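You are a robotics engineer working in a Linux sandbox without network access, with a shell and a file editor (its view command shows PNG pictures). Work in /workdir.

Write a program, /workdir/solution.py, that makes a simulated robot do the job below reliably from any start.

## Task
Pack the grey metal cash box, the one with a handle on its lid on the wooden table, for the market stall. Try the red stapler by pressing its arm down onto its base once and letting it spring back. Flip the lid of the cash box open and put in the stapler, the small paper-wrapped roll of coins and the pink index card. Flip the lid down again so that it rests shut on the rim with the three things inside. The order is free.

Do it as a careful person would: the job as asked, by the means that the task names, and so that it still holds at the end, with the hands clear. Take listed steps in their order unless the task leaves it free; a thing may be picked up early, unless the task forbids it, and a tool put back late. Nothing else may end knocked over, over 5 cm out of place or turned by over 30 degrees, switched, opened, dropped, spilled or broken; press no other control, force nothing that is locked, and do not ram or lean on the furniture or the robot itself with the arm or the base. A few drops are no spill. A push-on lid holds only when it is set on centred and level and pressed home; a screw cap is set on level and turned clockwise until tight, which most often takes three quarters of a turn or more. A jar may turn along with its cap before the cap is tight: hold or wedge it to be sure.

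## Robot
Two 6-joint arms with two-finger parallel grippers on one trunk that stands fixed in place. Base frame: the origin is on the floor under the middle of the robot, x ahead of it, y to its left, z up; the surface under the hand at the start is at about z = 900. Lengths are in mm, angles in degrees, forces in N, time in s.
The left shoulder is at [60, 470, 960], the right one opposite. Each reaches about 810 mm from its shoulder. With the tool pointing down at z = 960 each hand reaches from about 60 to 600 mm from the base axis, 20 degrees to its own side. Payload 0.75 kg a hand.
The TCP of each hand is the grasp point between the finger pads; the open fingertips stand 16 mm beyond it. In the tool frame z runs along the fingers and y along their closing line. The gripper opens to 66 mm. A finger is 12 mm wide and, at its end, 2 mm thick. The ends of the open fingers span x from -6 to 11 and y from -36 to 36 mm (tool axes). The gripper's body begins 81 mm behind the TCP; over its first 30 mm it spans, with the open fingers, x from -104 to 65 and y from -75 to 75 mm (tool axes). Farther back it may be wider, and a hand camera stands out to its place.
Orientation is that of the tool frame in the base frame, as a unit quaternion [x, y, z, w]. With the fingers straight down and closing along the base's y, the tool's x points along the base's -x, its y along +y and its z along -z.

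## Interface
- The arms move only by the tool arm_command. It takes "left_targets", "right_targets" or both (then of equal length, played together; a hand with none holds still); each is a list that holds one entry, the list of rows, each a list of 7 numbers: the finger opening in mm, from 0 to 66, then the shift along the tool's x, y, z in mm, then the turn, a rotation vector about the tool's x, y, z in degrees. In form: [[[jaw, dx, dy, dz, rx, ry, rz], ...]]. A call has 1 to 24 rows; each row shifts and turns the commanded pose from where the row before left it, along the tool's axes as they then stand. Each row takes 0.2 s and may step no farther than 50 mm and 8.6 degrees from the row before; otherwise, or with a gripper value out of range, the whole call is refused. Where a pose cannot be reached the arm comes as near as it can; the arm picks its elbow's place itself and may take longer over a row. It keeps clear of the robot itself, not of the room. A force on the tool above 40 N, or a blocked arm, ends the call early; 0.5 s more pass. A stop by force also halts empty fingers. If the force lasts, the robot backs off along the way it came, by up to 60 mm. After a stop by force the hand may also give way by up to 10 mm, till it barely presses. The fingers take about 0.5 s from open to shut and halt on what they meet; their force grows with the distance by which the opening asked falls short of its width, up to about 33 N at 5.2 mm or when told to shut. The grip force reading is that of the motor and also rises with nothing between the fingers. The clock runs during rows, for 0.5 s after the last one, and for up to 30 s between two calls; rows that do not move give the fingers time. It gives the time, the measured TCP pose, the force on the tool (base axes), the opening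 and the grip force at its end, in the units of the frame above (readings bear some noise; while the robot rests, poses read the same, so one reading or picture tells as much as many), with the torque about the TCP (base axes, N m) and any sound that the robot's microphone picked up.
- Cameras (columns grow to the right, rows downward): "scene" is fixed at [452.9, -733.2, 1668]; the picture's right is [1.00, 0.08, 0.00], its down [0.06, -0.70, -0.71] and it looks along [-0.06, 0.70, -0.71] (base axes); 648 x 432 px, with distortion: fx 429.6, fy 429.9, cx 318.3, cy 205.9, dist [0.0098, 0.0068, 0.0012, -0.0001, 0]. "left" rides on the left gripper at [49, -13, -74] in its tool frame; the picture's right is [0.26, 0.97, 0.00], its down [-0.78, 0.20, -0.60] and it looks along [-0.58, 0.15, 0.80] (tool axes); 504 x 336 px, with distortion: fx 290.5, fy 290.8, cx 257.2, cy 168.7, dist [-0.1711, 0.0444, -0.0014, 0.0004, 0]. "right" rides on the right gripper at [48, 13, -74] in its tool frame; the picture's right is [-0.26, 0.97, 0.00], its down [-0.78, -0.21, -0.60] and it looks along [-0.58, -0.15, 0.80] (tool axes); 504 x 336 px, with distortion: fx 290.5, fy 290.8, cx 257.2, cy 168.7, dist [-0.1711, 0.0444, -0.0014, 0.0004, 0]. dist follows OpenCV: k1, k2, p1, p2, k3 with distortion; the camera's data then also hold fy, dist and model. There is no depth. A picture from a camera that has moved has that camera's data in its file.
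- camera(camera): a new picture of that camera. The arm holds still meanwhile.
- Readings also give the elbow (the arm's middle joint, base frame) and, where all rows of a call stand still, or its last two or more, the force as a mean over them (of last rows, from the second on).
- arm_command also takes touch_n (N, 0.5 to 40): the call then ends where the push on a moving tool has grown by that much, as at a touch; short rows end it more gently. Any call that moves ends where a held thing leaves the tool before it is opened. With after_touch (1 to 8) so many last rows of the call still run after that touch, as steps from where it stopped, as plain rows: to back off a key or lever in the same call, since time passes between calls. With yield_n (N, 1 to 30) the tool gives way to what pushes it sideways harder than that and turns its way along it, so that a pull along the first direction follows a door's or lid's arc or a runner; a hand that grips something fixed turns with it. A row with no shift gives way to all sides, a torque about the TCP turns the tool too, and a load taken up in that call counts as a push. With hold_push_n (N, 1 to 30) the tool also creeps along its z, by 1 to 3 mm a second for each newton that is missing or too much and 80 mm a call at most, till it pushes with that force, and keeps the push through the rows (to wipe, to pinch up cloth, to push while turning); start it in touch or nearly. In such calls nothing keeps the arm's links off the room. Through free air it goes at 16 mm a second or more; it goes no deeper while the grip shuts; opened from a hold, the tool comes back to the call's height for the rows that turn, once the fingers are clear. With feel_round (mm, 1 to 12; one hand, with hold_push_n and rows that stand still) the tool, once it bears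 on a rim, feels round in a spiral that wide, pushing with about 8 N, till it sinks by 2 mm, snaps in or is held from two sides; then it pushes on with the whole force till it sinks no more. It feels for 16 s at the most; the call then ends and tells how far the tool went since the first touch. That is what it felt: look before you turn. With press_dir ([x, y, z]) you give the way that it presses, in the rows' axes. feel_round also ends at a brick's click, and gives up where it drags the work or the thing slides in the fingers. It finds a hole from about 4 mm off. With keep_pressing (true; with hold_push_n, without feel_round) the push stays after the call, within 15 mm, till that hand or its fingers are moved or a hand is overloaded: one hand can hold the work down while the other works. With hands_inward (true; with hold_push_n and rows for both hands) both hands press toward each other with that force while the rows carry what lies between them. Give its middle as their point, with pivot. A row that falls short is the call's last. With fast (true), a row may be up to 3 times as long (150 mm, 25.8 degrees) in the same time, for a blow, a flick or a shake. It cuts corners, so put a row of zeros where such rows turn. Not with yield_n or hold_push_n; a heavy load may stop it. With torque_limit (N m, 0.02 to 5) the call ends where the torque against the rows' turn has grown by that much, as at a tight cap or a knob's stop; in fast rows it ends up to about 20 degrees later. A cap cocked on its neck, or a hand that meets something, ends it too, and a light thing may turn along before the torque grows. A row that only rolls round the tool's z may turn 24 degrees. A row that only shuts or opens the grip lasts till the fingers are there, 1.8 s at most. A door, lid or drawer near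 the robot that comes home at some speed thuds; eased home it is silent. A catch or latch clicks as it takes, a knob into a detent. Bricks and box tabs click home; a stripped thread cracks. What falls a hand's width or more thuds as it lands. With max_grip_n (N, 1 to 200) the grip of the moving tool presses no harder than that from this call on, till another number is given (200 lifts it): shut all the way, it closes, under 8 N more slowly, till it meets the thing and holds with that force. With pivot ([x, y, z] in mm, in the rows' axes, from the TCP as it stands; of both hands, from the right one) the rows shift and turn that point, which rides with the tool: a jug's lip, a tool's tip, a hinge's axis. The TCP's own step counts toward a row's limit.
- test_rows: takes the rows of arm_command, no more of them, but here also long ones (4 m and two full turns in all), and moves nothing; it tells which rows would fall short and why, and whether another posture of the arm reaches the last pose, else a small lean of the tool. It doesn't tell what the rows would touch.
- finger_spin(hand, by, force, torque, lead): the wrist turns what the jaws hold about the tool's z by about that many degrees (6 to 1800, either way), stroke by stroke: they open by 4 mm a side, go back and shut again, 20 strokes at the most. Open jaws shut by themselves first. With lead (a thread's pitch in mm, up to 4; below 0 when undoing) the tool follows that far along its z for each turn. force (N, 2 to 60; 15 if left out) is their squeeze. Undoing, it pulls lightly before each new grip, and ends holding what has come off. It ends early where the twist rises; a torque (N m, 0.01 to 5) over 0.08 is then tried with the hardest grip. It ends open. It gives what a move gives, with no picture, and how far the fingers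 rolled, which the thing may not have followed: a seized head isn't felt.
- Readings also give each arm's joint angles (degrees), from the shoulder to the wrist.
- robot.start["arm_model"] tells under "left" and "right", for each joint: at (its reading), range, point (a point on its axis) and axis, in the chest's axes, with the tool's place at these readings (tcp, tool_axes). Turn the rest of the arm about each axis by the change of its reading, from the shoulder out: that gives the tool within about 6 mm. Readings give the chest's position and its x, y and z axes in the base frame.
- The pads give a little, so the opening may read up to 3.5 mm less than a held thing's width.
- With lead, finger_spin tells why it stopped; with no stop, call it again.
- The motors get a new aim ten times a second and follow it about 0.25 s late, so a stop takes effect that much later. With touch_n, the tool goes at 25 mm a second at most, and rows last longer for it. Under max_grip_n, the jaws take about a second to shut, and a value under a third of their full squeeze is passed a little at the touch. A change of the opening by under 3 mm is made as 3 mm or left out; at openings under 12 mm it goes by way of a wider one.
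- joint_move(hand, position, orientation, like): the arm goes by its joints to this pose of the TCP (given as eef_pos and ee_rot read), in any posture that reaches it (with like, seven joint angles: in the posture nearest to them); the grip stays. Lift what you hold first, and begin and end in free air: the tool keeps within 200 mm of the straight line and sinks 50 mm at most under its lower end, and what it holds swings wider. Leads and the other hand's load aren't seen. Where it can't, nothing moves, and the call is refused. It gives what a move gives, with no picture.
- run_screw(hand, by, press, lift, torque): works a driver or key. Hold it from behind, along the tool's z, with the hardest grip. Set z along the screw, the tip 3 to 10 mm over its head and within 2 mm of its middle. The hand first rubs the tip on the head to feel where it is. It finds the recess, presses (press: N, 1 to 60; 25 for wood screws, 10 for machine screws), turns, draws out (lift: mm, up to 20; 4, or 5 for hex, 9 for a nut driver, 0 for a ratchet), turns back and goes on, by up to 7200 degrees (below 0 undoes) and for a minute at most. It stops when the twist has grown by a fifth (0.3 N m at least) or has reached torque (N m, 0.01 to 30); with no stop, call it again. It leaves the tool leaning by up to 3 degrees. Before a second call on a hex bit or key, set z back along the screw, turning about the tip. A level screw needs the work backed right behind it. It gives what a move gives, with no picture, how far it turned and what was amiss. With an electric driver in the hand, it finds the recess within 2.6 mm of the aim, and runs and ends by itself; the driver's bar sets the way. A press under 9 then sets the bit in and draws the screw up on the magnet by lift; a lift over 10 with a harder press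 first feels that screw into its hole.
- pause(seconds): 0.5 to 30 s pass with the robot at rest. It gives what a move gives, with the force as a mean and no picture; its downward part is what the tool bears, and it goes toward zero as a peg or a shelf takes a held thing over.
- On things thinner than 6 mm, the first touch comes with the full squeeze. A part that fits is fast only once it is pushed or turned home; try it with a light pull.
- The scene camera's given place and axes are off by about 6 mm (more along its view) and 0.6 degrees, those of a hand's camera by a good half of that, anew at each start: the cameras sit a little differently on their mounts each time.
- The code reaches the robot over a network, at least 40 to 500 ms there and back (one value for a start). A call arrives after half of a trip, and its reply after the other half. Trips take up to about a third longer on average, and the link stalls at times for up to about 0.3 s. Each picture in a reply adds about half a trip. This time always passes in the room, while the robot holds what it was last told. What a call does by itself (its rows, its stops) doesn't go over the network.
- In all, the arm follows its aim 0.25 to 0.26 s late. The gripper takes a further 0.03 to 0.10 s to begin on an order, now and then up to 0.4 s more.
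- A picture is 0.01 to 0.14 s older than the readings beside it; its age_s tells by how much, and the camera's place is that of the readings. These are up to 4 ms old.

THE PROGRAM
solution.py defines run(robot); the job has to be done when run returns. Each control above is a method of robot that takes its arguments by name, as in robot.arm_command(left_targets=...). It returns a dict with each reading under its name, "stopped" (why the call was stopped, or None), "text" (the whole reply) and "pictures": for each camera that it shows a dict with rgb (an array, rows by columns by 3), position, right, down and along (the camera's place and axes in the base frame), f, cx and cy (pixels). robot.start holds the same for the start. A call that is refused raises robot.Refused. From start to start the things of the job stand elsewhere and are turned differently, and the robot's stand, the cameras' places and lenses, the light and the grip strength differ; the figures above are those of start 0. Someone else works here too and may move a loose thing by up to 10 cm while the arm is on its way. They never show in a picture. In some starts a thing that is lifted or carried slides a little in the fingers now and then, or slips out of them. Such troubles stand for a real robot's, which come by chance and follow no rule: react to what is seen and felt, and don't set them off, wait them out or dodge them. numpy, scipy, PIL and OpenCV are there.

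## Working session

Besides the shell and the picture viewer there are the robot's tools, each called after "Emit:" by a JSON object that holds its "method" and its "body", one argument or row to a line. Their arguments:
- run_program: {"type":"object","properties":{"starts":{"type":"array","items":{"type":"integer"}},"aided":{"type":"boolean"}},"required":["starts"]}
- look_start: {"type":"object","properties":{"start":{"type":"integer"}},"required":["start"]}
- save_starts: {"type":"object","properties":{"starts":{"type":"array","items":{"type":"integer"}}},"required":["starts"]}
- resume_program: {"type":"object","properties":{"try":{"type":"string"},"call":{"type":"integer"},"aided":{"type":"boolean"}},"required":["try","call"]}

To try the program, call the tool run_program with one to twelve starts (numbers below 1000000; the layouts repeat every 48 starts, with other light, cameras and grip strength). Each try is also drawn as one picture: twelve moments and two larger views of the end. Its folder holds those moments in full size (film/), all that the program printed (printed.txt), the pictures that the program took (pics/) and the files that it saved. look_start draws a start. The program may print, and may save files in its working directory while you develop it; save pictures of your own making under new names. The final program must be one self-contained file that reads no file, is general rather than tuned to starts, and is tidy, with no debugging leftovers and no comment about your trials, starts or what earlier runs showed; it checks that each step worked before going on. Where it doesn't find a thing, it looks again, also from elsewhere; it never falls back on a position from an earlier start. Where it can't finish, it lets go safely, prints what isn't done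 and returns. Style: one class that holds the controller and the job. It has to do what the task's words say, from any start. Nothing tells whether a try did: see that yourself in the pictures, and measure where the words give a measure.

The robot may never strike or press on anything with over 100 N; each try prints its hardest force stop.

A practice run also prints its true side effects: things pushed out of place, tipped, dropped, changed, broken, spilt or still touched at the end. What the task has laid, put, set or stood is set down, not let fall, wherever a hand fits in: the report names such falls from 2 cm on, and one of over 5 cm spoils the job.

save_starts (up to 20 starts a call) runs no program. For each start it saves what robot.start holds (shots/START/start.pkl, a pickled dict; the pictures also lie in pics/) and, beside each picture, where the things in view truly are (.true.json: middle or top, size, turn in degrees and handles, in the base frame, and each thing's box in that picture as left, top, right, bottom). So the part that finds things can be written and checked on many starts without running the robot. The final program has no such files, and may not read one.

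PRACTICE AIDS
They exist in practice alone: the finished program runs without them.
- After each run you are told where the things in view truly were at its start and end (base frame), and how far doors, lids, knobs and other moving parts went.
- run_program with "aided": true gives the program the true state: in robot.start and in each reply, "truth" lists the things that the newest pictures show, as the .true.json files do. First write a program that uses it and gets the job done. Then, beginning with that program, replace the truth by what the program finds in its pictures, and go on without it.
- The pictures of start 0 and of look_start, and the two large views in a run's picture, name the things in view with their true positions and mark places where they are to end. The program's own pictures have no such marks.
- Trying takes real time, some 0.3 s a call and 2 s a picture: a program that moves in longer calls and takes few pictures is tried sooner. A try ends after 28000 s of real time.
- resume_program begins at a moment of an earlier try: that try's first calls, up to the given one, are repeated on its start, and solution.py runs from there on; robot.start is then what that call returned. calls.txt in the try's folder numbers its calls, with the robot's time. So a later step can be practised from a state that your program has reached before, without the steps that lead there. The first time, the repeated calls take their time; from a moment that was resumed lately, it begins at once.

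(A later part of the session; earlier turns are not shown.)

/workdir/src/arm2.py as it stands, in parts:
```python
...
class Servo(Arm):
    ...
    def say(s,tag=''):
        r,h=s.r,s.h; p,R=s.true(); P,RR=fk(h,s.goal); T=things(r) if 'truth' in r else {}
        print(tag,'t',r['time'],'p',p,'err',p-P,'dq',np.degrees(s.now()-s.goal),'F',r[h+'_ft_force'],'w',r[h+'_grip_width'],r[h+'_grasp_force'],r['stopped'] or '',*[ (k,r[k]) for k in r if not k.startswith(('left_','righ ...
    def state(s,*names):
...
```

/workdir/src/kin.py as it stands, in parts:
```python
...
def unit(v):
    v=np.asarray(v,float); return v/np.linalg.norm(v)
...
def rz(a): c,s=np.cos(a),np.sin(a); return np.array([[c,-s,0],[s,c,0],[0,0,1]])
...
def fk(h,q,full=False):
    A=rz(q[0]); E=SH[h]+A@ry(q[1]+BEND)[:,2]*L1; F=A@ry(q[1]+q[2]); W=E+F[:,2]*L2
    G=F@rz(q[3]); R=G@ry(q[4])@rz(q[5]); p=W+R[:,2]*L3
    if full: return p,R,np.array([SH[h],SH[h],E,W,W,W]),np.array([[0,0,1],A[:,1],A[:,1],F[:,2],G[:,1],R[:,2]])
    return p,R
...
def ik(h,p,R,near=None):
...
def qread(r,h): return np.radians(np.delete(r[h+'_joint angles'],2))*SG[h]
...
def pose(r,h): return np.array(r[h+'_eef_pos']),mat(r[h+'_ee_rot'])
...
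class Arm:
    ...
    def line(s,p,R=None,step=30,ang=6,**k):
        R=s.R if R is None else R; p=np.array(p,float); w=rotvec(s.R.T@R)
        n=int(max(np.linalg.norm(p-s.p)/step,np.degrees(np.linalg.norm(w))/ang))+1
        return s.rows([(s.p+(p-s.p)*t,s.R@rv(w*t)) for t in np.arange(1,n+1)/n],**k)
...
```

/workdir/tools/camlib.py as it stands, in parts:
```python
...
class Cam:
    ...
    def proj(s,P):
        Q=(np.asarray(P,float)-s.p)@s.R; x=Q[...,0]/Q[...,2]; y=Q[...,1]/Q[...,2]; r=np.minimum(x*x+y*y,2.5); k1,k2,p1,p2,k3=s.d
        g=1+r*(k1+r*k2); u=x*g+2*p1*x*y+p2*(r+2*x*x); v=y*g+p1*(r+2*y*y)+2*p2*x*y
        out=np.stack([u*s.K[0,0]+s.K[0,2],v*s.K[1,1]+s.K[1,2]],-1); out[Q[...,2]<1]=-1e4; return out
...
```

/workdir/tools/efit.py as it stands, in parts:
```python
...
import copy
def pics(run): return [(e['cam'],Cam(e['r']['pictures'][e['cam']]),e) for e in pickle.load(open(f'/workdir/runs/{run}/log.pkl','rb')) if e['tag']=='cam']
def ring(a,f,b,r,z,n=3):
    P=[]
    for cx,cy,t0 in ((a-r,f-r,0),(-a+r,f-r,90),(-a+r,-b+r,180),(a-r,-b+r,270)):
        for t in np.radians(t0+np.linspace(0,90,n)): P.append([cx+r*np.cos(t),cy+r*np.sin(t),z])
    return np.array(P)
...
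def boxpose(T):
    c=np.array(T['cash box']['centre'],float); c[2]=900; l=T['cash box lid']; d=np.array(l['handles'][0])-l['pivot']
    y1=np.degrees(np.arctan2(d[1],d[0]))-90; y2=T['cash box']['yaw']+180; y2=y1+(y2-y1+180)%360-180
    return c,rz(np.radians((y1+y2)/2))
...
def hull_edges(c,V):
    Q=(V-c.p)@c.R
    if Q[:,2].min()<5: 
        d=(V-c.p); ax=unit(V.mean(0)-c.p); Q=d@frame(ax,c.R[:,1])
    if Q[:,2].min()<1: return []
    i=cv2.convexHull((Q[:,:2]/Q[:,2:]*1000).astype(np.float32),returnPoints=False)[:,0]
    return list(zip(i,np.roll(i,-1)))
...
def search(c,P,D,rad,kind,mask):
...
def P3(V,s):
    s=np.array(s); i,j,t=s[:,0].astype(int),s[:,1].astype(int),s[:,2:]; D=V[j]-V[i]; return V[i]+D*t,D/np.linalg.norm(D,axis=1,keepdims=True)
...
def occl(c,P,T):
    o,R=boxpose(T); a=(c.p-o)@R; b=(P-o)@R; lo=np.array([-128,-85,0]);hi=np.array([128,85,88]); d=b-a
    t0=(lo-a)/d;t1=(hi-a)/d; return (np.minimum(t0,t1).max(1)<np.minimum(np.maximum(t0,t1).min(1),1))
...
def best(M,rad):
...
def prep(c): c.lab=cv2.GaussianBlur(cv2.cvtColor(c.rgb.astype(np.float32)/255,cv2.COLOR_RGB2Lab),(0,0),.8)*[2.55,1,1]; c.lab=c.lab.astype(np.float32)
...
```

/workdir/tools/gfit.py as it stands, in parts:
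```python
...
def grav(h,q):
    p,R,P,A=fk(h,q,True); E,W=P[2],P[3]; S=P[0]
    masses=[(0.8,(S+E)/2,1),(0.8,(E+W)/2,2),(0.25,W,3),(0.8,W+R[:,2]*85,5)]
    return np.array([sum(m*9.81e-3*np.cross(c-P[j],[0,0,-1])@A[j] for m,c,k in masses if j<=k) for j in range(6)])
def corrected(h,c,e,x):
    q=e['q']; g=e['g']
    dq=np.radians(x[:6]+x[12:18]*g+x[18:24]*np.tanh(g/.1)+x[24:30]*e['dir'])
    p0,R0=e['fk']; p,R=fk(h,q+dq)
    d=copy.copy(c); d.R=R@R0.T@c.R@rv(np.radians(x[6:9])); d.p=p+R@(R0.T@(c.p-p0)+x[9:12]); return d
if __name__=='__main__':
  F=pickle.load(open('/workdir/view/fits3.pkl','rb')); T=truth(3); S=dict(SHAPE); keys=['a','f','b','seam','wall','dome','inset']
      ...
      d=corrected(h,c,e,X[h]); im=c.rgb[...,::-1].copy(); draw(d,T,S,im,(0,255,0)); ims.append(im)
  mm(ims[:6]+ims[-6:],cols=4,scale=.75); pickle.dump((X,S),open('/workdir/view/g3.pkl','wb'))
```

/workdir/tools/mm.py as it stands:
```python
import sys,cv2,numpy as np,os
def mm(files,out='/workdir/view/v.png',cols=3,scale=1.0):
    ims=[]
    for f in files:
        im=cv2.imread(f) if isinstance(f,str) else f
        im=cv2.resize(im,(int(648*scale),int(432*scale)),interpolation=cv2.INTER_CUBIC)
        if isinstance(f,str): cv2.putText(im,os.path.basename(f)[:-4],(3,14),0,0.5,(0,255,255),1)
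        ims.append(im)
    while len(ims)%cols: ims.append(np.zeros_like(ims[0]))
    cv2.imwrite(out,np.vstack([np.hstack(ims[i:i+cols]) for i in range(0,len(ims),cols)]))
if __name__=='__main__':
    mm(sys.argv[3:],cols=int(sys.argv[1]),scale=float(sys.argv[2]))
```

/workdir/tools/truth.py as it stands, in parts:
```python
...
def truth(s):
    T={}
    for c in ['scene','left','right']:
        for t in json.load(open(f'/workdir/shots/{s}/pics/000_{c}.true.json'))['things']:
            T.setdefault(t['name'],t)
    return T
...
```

View /workdir/view/v.png

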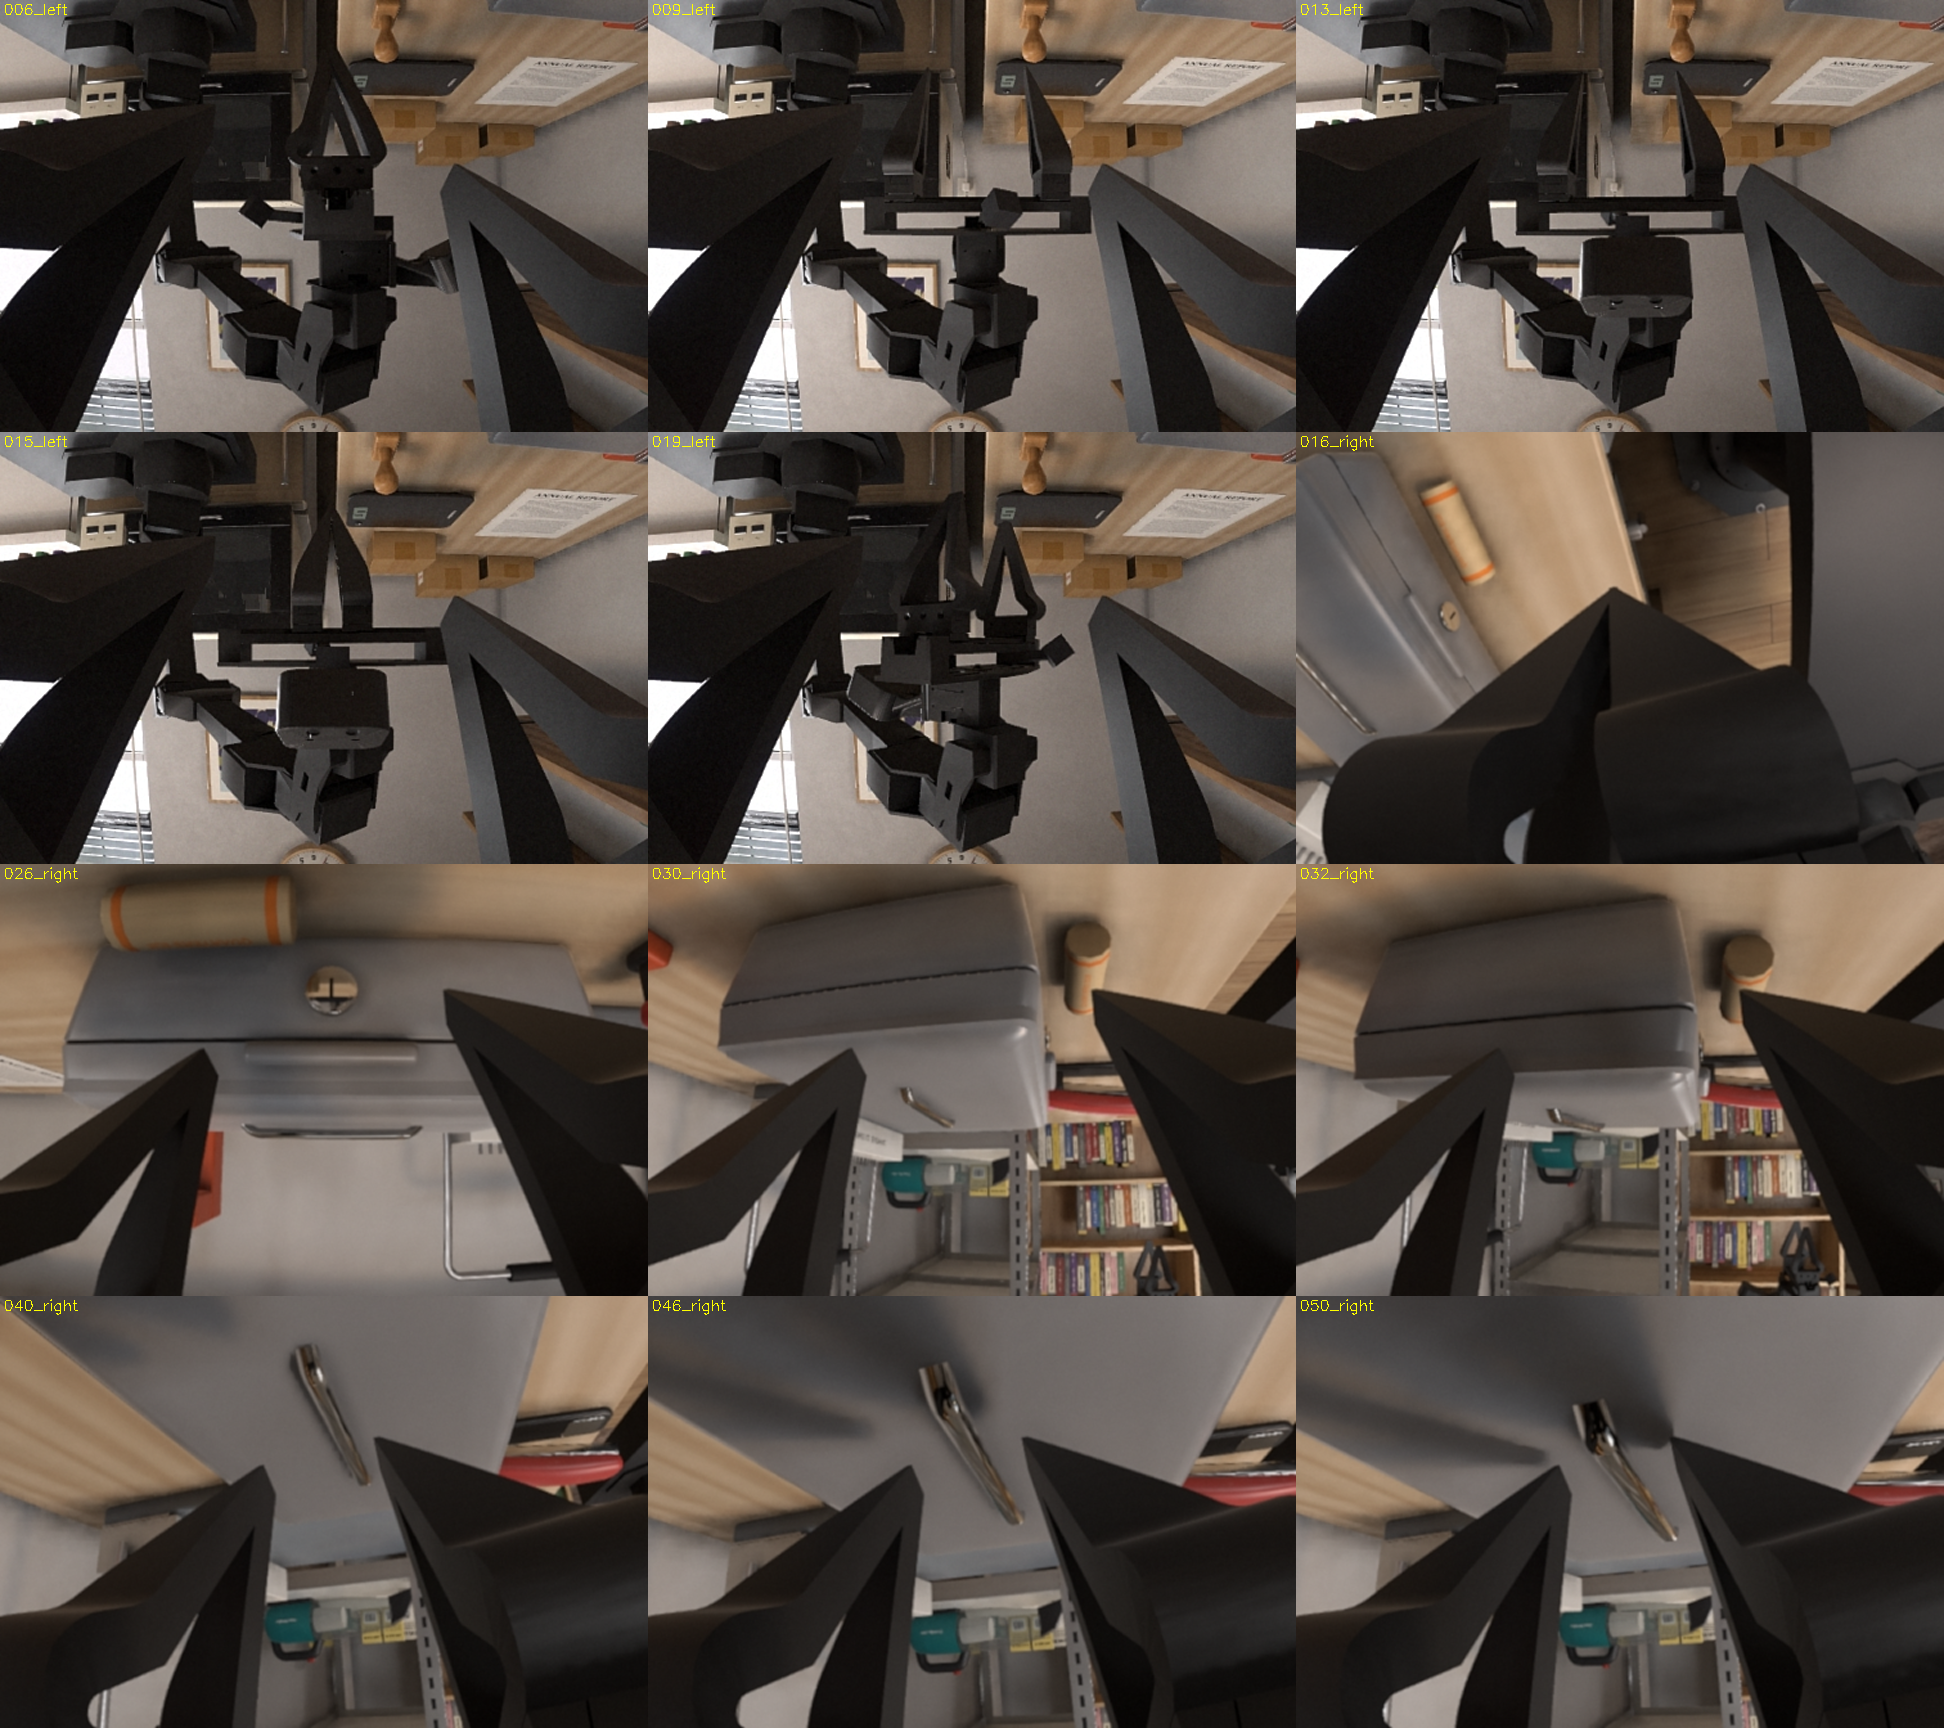

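```bash
cd /workdir; cat > tools/an4.py <<'E'
from gfit import *
X,S=pickle.load(open('/workdir/view/g3.pkl','rb'))
def load(run):
    log=pickle.load(open(f'/workdir/runs/{run}/log.pkl','rb')); out=[]; last={}
    for e in log:
        if e['tag']!='cam': last[e['h']]=e['r']; continue
        h=e['cam']; c=Cam(e['r']['pictures'][h]); e['others']=dict(last)
        if h!='scene':
            e['q']=ik(h,*pose(e['last'],h),qread(e['last'],h)); e['g']=grav(h,e['q']); e['fk']=fk(h,e['q']); e['dir']=np.zeros(6); c=corrected(h,c,e,X[h])
        out.append((h,c,e))
    return out
def tool(h,r):
    q=ik(h,*pose(r,h),qread(r,h)); g=grav(h,q); x=X[h]; return fk(h,q+np.radians(x[:6]+x[12:18]*g+x[18:24]*np.tanh(g/.1)))
def plane(c,o,u,v,ur,vr,k,gain=1,every=20):
    U,V=np.meshgrid(np.arange(*ur,1/k),np.arange(vr[1],vr[0],-1/k)); uv=c.proj(o+U[...,None]*u+V[...,None]*v).astype(np.float32)
    im=cv2.remap(c.rgb[...,::-1].copy(),uv[...,0],uv[...,1],cv2.INTER_CUBIC); im=(255*(im/255)**(1/gain)).astype(np.uint8); g=im.copy()
    for a in range(-400,400,every):
        x=int((a-ur[0])*k); y=int((vr[1]-a)*k); cv2.line(g,(x,0),(x,2000),(0,255,255)); cv2.line(g,(0,y),(2000,y),(0,255,255))
    im=cv2.addWeighted(im,.7,g,.3,0)
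    for a in range(-400,400,every):
        x=int((a-ur[0])*k); y=int((vr[1]-a)*k); cv2.putText(im,str(a),(x+1,10),0,.35,(0,0,255)); cv2.putText(im,str(a),(0,y-1),0,.35,(0,0,255))
    return im
if __name__=='__main__':
    P=load('008_start3'); L=[p for p in P if p[0]=='left']; ims=[]
    for i,(uu,off) in enumerate([(0,33),(1,0),(1,0)]):
        h,c,e=L[[0,1,3][i]]; p,R=tool('right',e['others']['right']); n=R[:,1-uu]; n=n*np.sign(n@(c.p-p))
        ims.append(plane(c,p+n*off,R[:,uu],-R[:,2],(-110,90),(-30,210),3,2.2))
    Rr=[p for p in P if p[0]=='right']; o,R=boxpose(truth(3))
    a=plane(Rr[1][1],o+R[:,1]*80,R[:,0],np.array([0,0,1]),(-150,150),(-5,100),3,1.3,10); b=plane(Rr[1][1],o-R[:,1]*2,R[:,0],np.array([0,0,1]),(-150,150),(-5,100),3,1.3,10)
    c=plane(Rr[3][1],o+[0,-124,0],R[:,1],np.array([0,0,1]),(-100,100),(-5,100),3,1.3,10); d=plane(Rr[3][1],o+[0,-35,0],R[:,1],np.array([0,0,1]),(-100,100),(-5,100),3,1.3,10)
    e=plane(Rr[4][1],o+[0,0,88],R[:,1],R[:,0],(-50,50),(-2,50.5),6,1.3,10)
    cv2.imwrite('/workdir/view/v.png',np.vstack([np.hstack(ims),np.hstack([a,b]),np.hstack([c,d,e])]))
E
cd tools; python3 an4.py
```

```text
(no output)
```

View /workdir/view/v.png

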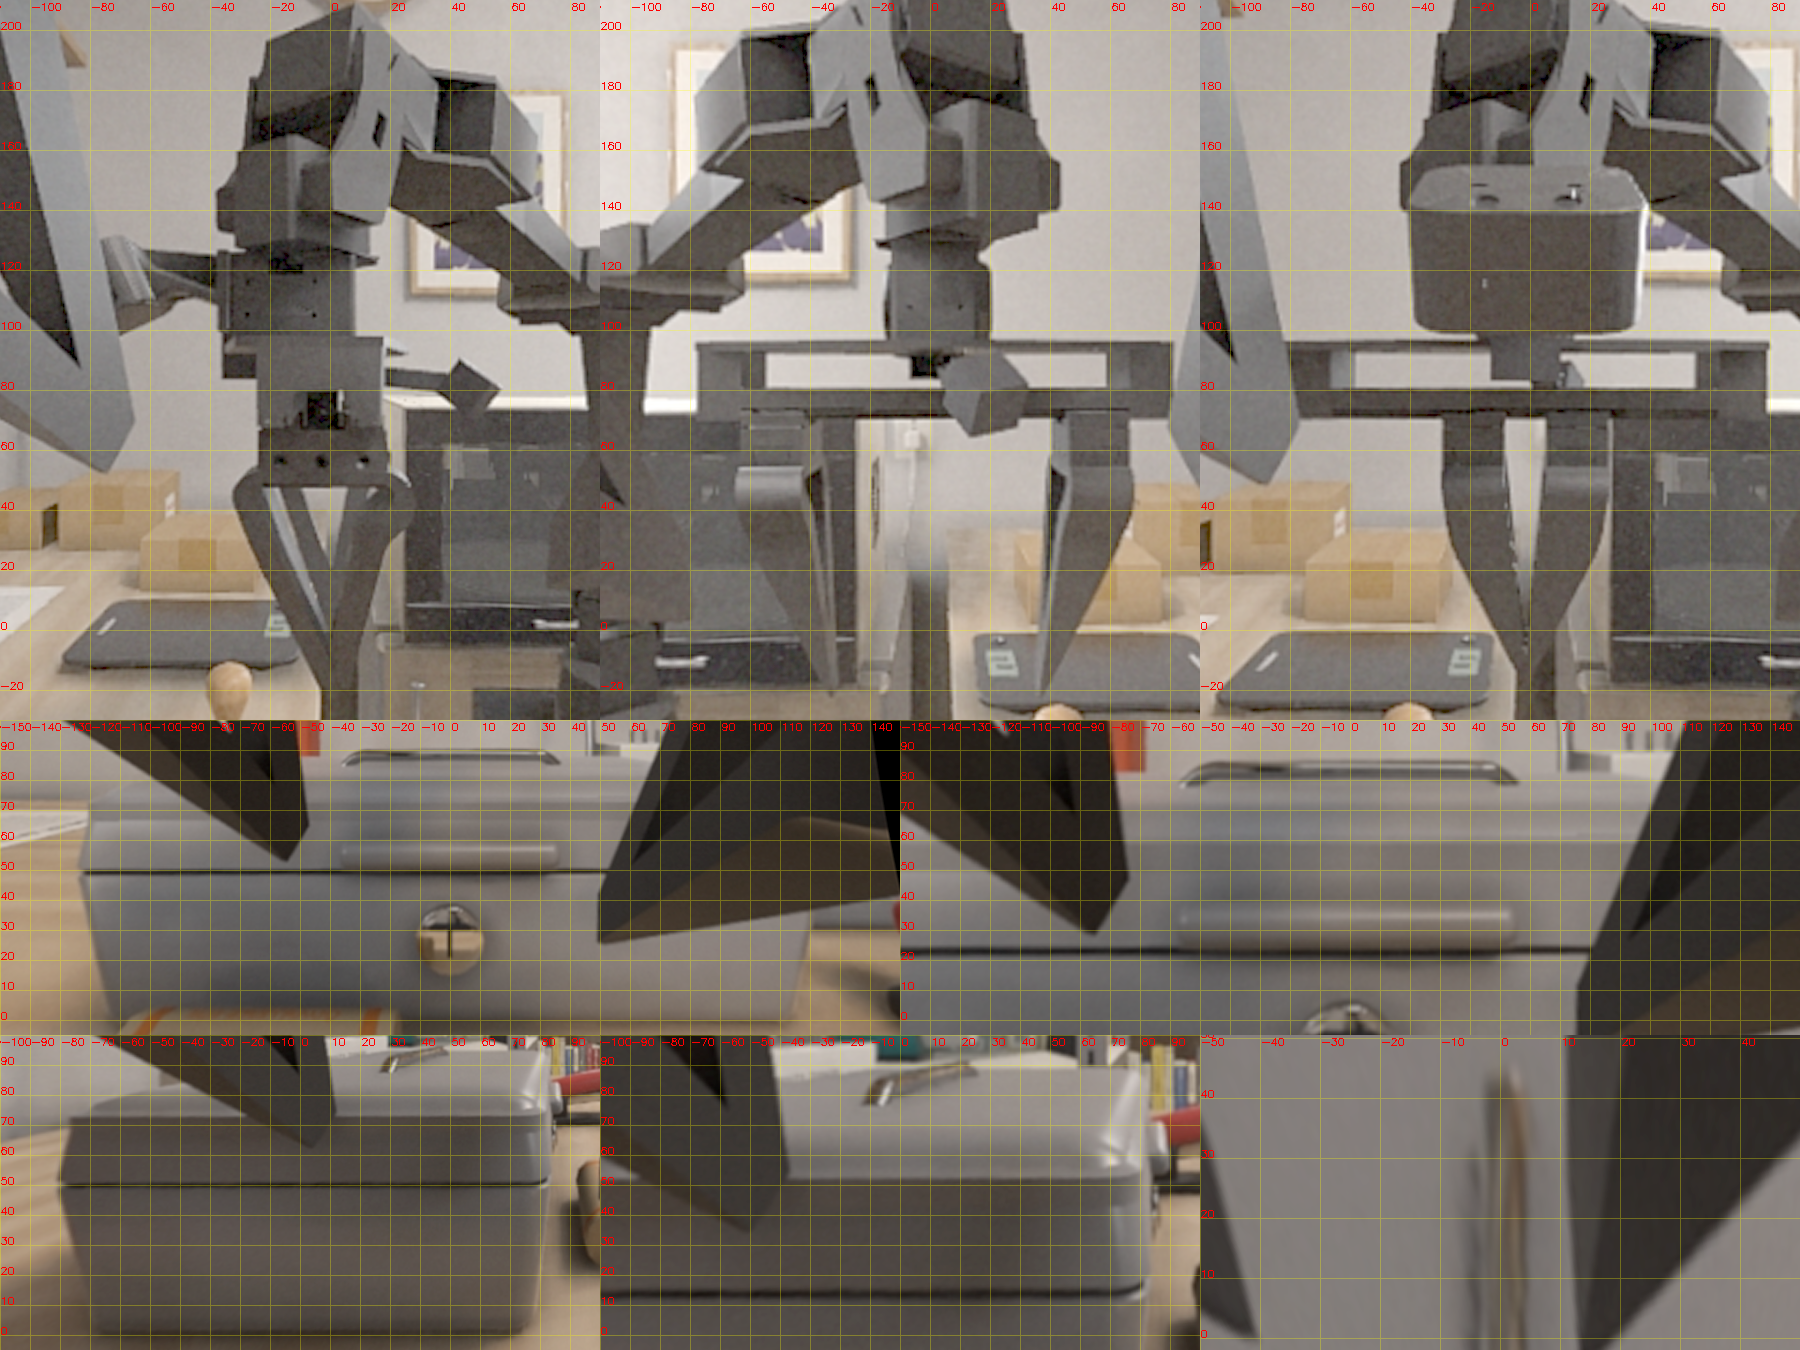

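```bash
cd /workdir; cat > tools/gfit2.py <<'E'
import efit
from gfit import *
S0=dict(a=125,f=82,b=84,i0=8,seam=50,wall=73,i1=3,z2=78,i2=8,dome=81,i3=18,hz=88,hl=45,hl0=55,hw=4,bx=0,by=0,ba=0,cx=0,cy=0,ca=0,sx=0,sy=0,sa=0,kx=0,ky=0,ka=0,kr=12.5,kl=35,bl=75,bw=19,bh=8,
  **{f'{n}{i}':v for i,st in enumerate([(-70,15,26,36),(-40,18,30,45),(0,19,35,53),(40,19,40,57),(68,16,44,55)]) for n,v in zip(('X','W','B','T'),st)})
def rg(S,i,z,r=8): return ring(S['a']-i,S['f']-i,S['b']-i,r,z)
def place(V,t,x,y,a,flip=0): return V@rz(np.radians(t['yaw']+a+flip)).T+[t['centre'][0]+x,t['centre'][1]+y,900]
def cap(S):
    P=[]
    for i in range(5):
        x,w,b,t=[S[n+str(i)] for n in 'XWBT']
        for s in (1,-1): P+=[(x,s*w,b),(x,s*w,t-6),(x,s*(w-3),t-2),(x,s*(w-9),t)]
    return np.array(P)
def parts(T,S):
    bp=lambda V:place(V,T['cash box'],S['bx'],S['by'],S['ba'],180)
    out=[bp(np.vstack([rg(S,S['i0'],.5),rg(S,S['i1'],S['wall']),rg(S,S['i2'],S['z2']),rg(S,0,S['seam']),rg(S,S['i3'],S['dome'])]))]
    out.append(place(np.array([[63.5,38,1],[-63.5,38,1],[-63.5,-38,1],[63.5,-38,1]]),T['index card'],S['cx'],S['cy'],S['ca']))
    out.append(bp(np.array([(s*l,t*S['hw'],z) for s in(1,-1) for t in(1,-1) for l,z in((S['hl'],S['hz']),(S['hl'],S['hz']-3))])))
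    sp=lambda V:place(V,T['stapler'],S['sx'],S['sy'],S['sa'],180)
    out.append(sp(cap(S))); out.append(sp(np.vstack([ring(S['bl'],S['bw'],S['bw'],10,z) for z in(1,S['bh'])])))
    out.append(place(np.array([(s*S['kl'],S['kr']*np.cos(t),S['kr']*(1+np.sin(t))) for s in(1,-1) for t in np.arange(24)*np.pi/12]),T['coin roll'],S['kx'],S['ky'],S['ka']))
    return out
def samples(c,V,edges,sp=5):
    out=[]
    for i,j in edges:
        L=np.linalg.norm(V[i]-V[j]); n=max(int(L/sp),1)
        if L>1: out+=[(i,j,t) for t in (np.arange(n)+.5)/n]
    return out
def measure(c,T,S,rad,mask):
    M=[];PV=parts(T,S)
    for k,V in enumerate(PV):
        sets=[('edge',hull_edges(c,V))]
        if k==0:
            E=[(36+i,36+(i+1)%12) for i in range(12)]; sets.append(('seam',[(i,j) for i,j in E if unit(np.cross(V[j]-V[i],[0,0,1]))@unit(c.p-V[i])>.3]))
        for kind,E in sets:
            s=samples(c,V,E)
            if not s: continue
            P,D=P3(V,s); uv,n,o,g=search(c,P,D,rad,kind,mask)
            if k not in(0,2): g[occl(c,P,T)]=0
            if k==4:
                H=cv2.convexHull(c.proj(PV[3]).astype(np.float32)); g[[cv2.pointPolygonTest(H,tuple(u),True)>-3 for u in uv]]=0
            M.append((k,np.array(s),uv,n,o,g))
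    return M
def draw(c,T,S,im,col):
    for V in parts(T,S):
        for i,j in hull_edges(c,V): cv2.polylines(im,[np.round(c.proj(np.linspace(V[i],V[j],12))*16).clip(-3e4,3e4).astype(np.int32)],False,col,1,cv2.LINE_AA,4)
if __name__=='__main__':
  T=truth(3); S=dict(S0); keys=[k for k in S if k not in('hl0','X1','X2','X3')]; X,_=pickle.load(open('/workdir/view/g3.pkl','rb'))
  F=[p for p in pics('006_start3')]+[p for p in pics('008_start3') if p[0]=='right'][1:]
  for h,c,e in F:
      e['q']=ik(h,*pose(e['last'],h),qread(e['last'],h)); e['g']=grav(h,e['q']); e['fk']=fk(h,e['q']); e['dir']=np.zeros(6); prep(c)
      m=(cv2.GaussianBlur(c.rgb.max(-1),(0,0),1.5)<62).astype(np.uint8); n,lb=cv2.connectedComponents(cv2.erode(m,np.ones((9,9),np.uint8))); c.mask=cv2.dilate(np.isin(lb,[l for l in set(lb[-1])|set(lb[:,0])|set(lb[:,-1]) if l]).astype(np.uint8),np.ones((17,17),np.uint8))>0
  sig=np.r_[[2]*6,[.4]*3,[3]*3,[1e-3,.2,.3,2,2,1e-3],[1e-3,1e-3,1e-3,.5,.5,1e-3],[1e-3]*6]
  ks=np.array([.3 if k in('bx','by','ba','cx','cy','ca','sx','sy','sa','kx','ky','ka') else 3 for k in keys])
  for rad in (9,7,5,4,3,3):
      Bs=[best(measure(corrected(h,c,e,X[h]),T,S,rad,c.mask),rad) for h,c,e in F]
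      def unpack(v): return {'left':v[:30],'right':v[30:60]},dict(S,**dict(zip(keys,v[60:])))
      def f(v):
          XX,SS=unpack(v); V=parts(T,SS); r=[v[:30]/sig,v[30:60]/sig,(v[60:]-[S0[k] for k in keys])/ks]
          for (h,c,e),B in zip(F,Bs):
              d=corrected(h,c,e,XX[h]); r+=[((d.proj(P3(V[k],s)[0])-uv)*n).sum(1)*.5 for k,s,uv,n in B]
          return np.concatenate(r)
      v=np.r_[X['left'],X['right'],[S[k] for k in keys]]; r0=f(v); J=np.column_stack([(f(v+1e-3*u)-r0)/1e-3 for u in np.eye(len(v))]); d=np.zeros(len(v))
      for _ in range(12):
          r=r0+J@d; w=1/(1+(r/(rad/10))**2); w[:len(v)]=1; d=-np.linalg.solve(J.T@(J*w[:,None]),J.T@(w*r0))
      X,S=unpack(v+d); print(rad,np.percentile(abs(r)*2,[50,75,90]))
  print({k:round(float(v),1) for k,v in S.items()})
  np.set_printoptions(precision=2)
  for h in X: print(h); print(X[h].reshape(5,6)[:4])
  ims=[]
  for h,c,e in F:
      d=corrected(h,c,e,X[h]); im=c.rgb[...,::-1].copy(); draw(d,T,S,im,(0,255,0)); ims.append(im)
  mm([ims[i] for i in (3,46,50,-6,-4,-1)],cols=3,scale=1); pickle.dump((X,S),open('/workdir/view/g3b.pkl','wb'))
E
cd tools; time timeout 550 python3 gfit2.py
```

```text
9 [0.4 1.1 3.7]
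7 [0.4 1.  3. ]
5 [0.4 0.8 2.2]
4 [0.3 0.8 1.8]
3 [0.3 0.8 1.6]
3 [0.3 0.7 1.7]
{'a': 125.4, 'f': 83.1, 'b': 84.8, 'i0': 5.8, 'seam': 52.2, 'wall': 74.1, 'i1': 2.0, 'z2': 77.3, 'i2': 6.9, 'dome': 81.5, 'i3': 17.9, 'hz': 87.0, 'hl': 46.1, 'hl0': 55.0, 'hw': -0.4, 'bx': -0.3, 'by': -0.2, 'ba': -0.1, 'cx': 0.0, 'cy': 0.0, 'ca': -0.1, 'sx': 0.0, 'sy': 0.4, 'sa': 0.4, 'kx': -1.1, 'ky': -0.1, 'ka': -0.0, 'kr': 10.9, 'kl': 30.7, 'bl': 74.5, 'bw': 19.0, 'bh': 4.0, 'X0': -69.6, 'W0': 15.8, 'B0': 27.6, 'T0': 39.5, 'X1': -40.0, 'W1': 17.2, 'B1': 33.3, 'T1': 47.2, 'X2': 0.0, 'W2': 17.5, 'B2': 36.3, 'T2': 54.5, 'X3': 40.0, 'W3': 17.6, 'B3': 44.9, 'T3': 57.1, 'X4': 65.9, 'W4': 14.7, 'B4': 45.9, 'T4': 55.4}
left
[[-1.35  0.92 -1.56  4.18  0.17  0.05]
 [-0.13 -0.07 -0.   -0.52  0.37 -0.72]
 [ 0.   -0.03  0.26  0.01 -0.77  0.  ]
 [ 0.    0.   -0.   -0.06  0.13  0.  ]]
right
[[ 0.56  0.38 -0.56 -1.93 -0.16  2.86]
 [-0.29 -0.16  0.02  2.25  3.75  3.25]
 [ 0.   -0.03  0.17  0.24 -0.17  0.  ]
 [ 0.    0.   -0.   -0.06 -0.01  0.  ]]
real	0m23.729s
user	0m25.208s
sys	0m0.427s
```

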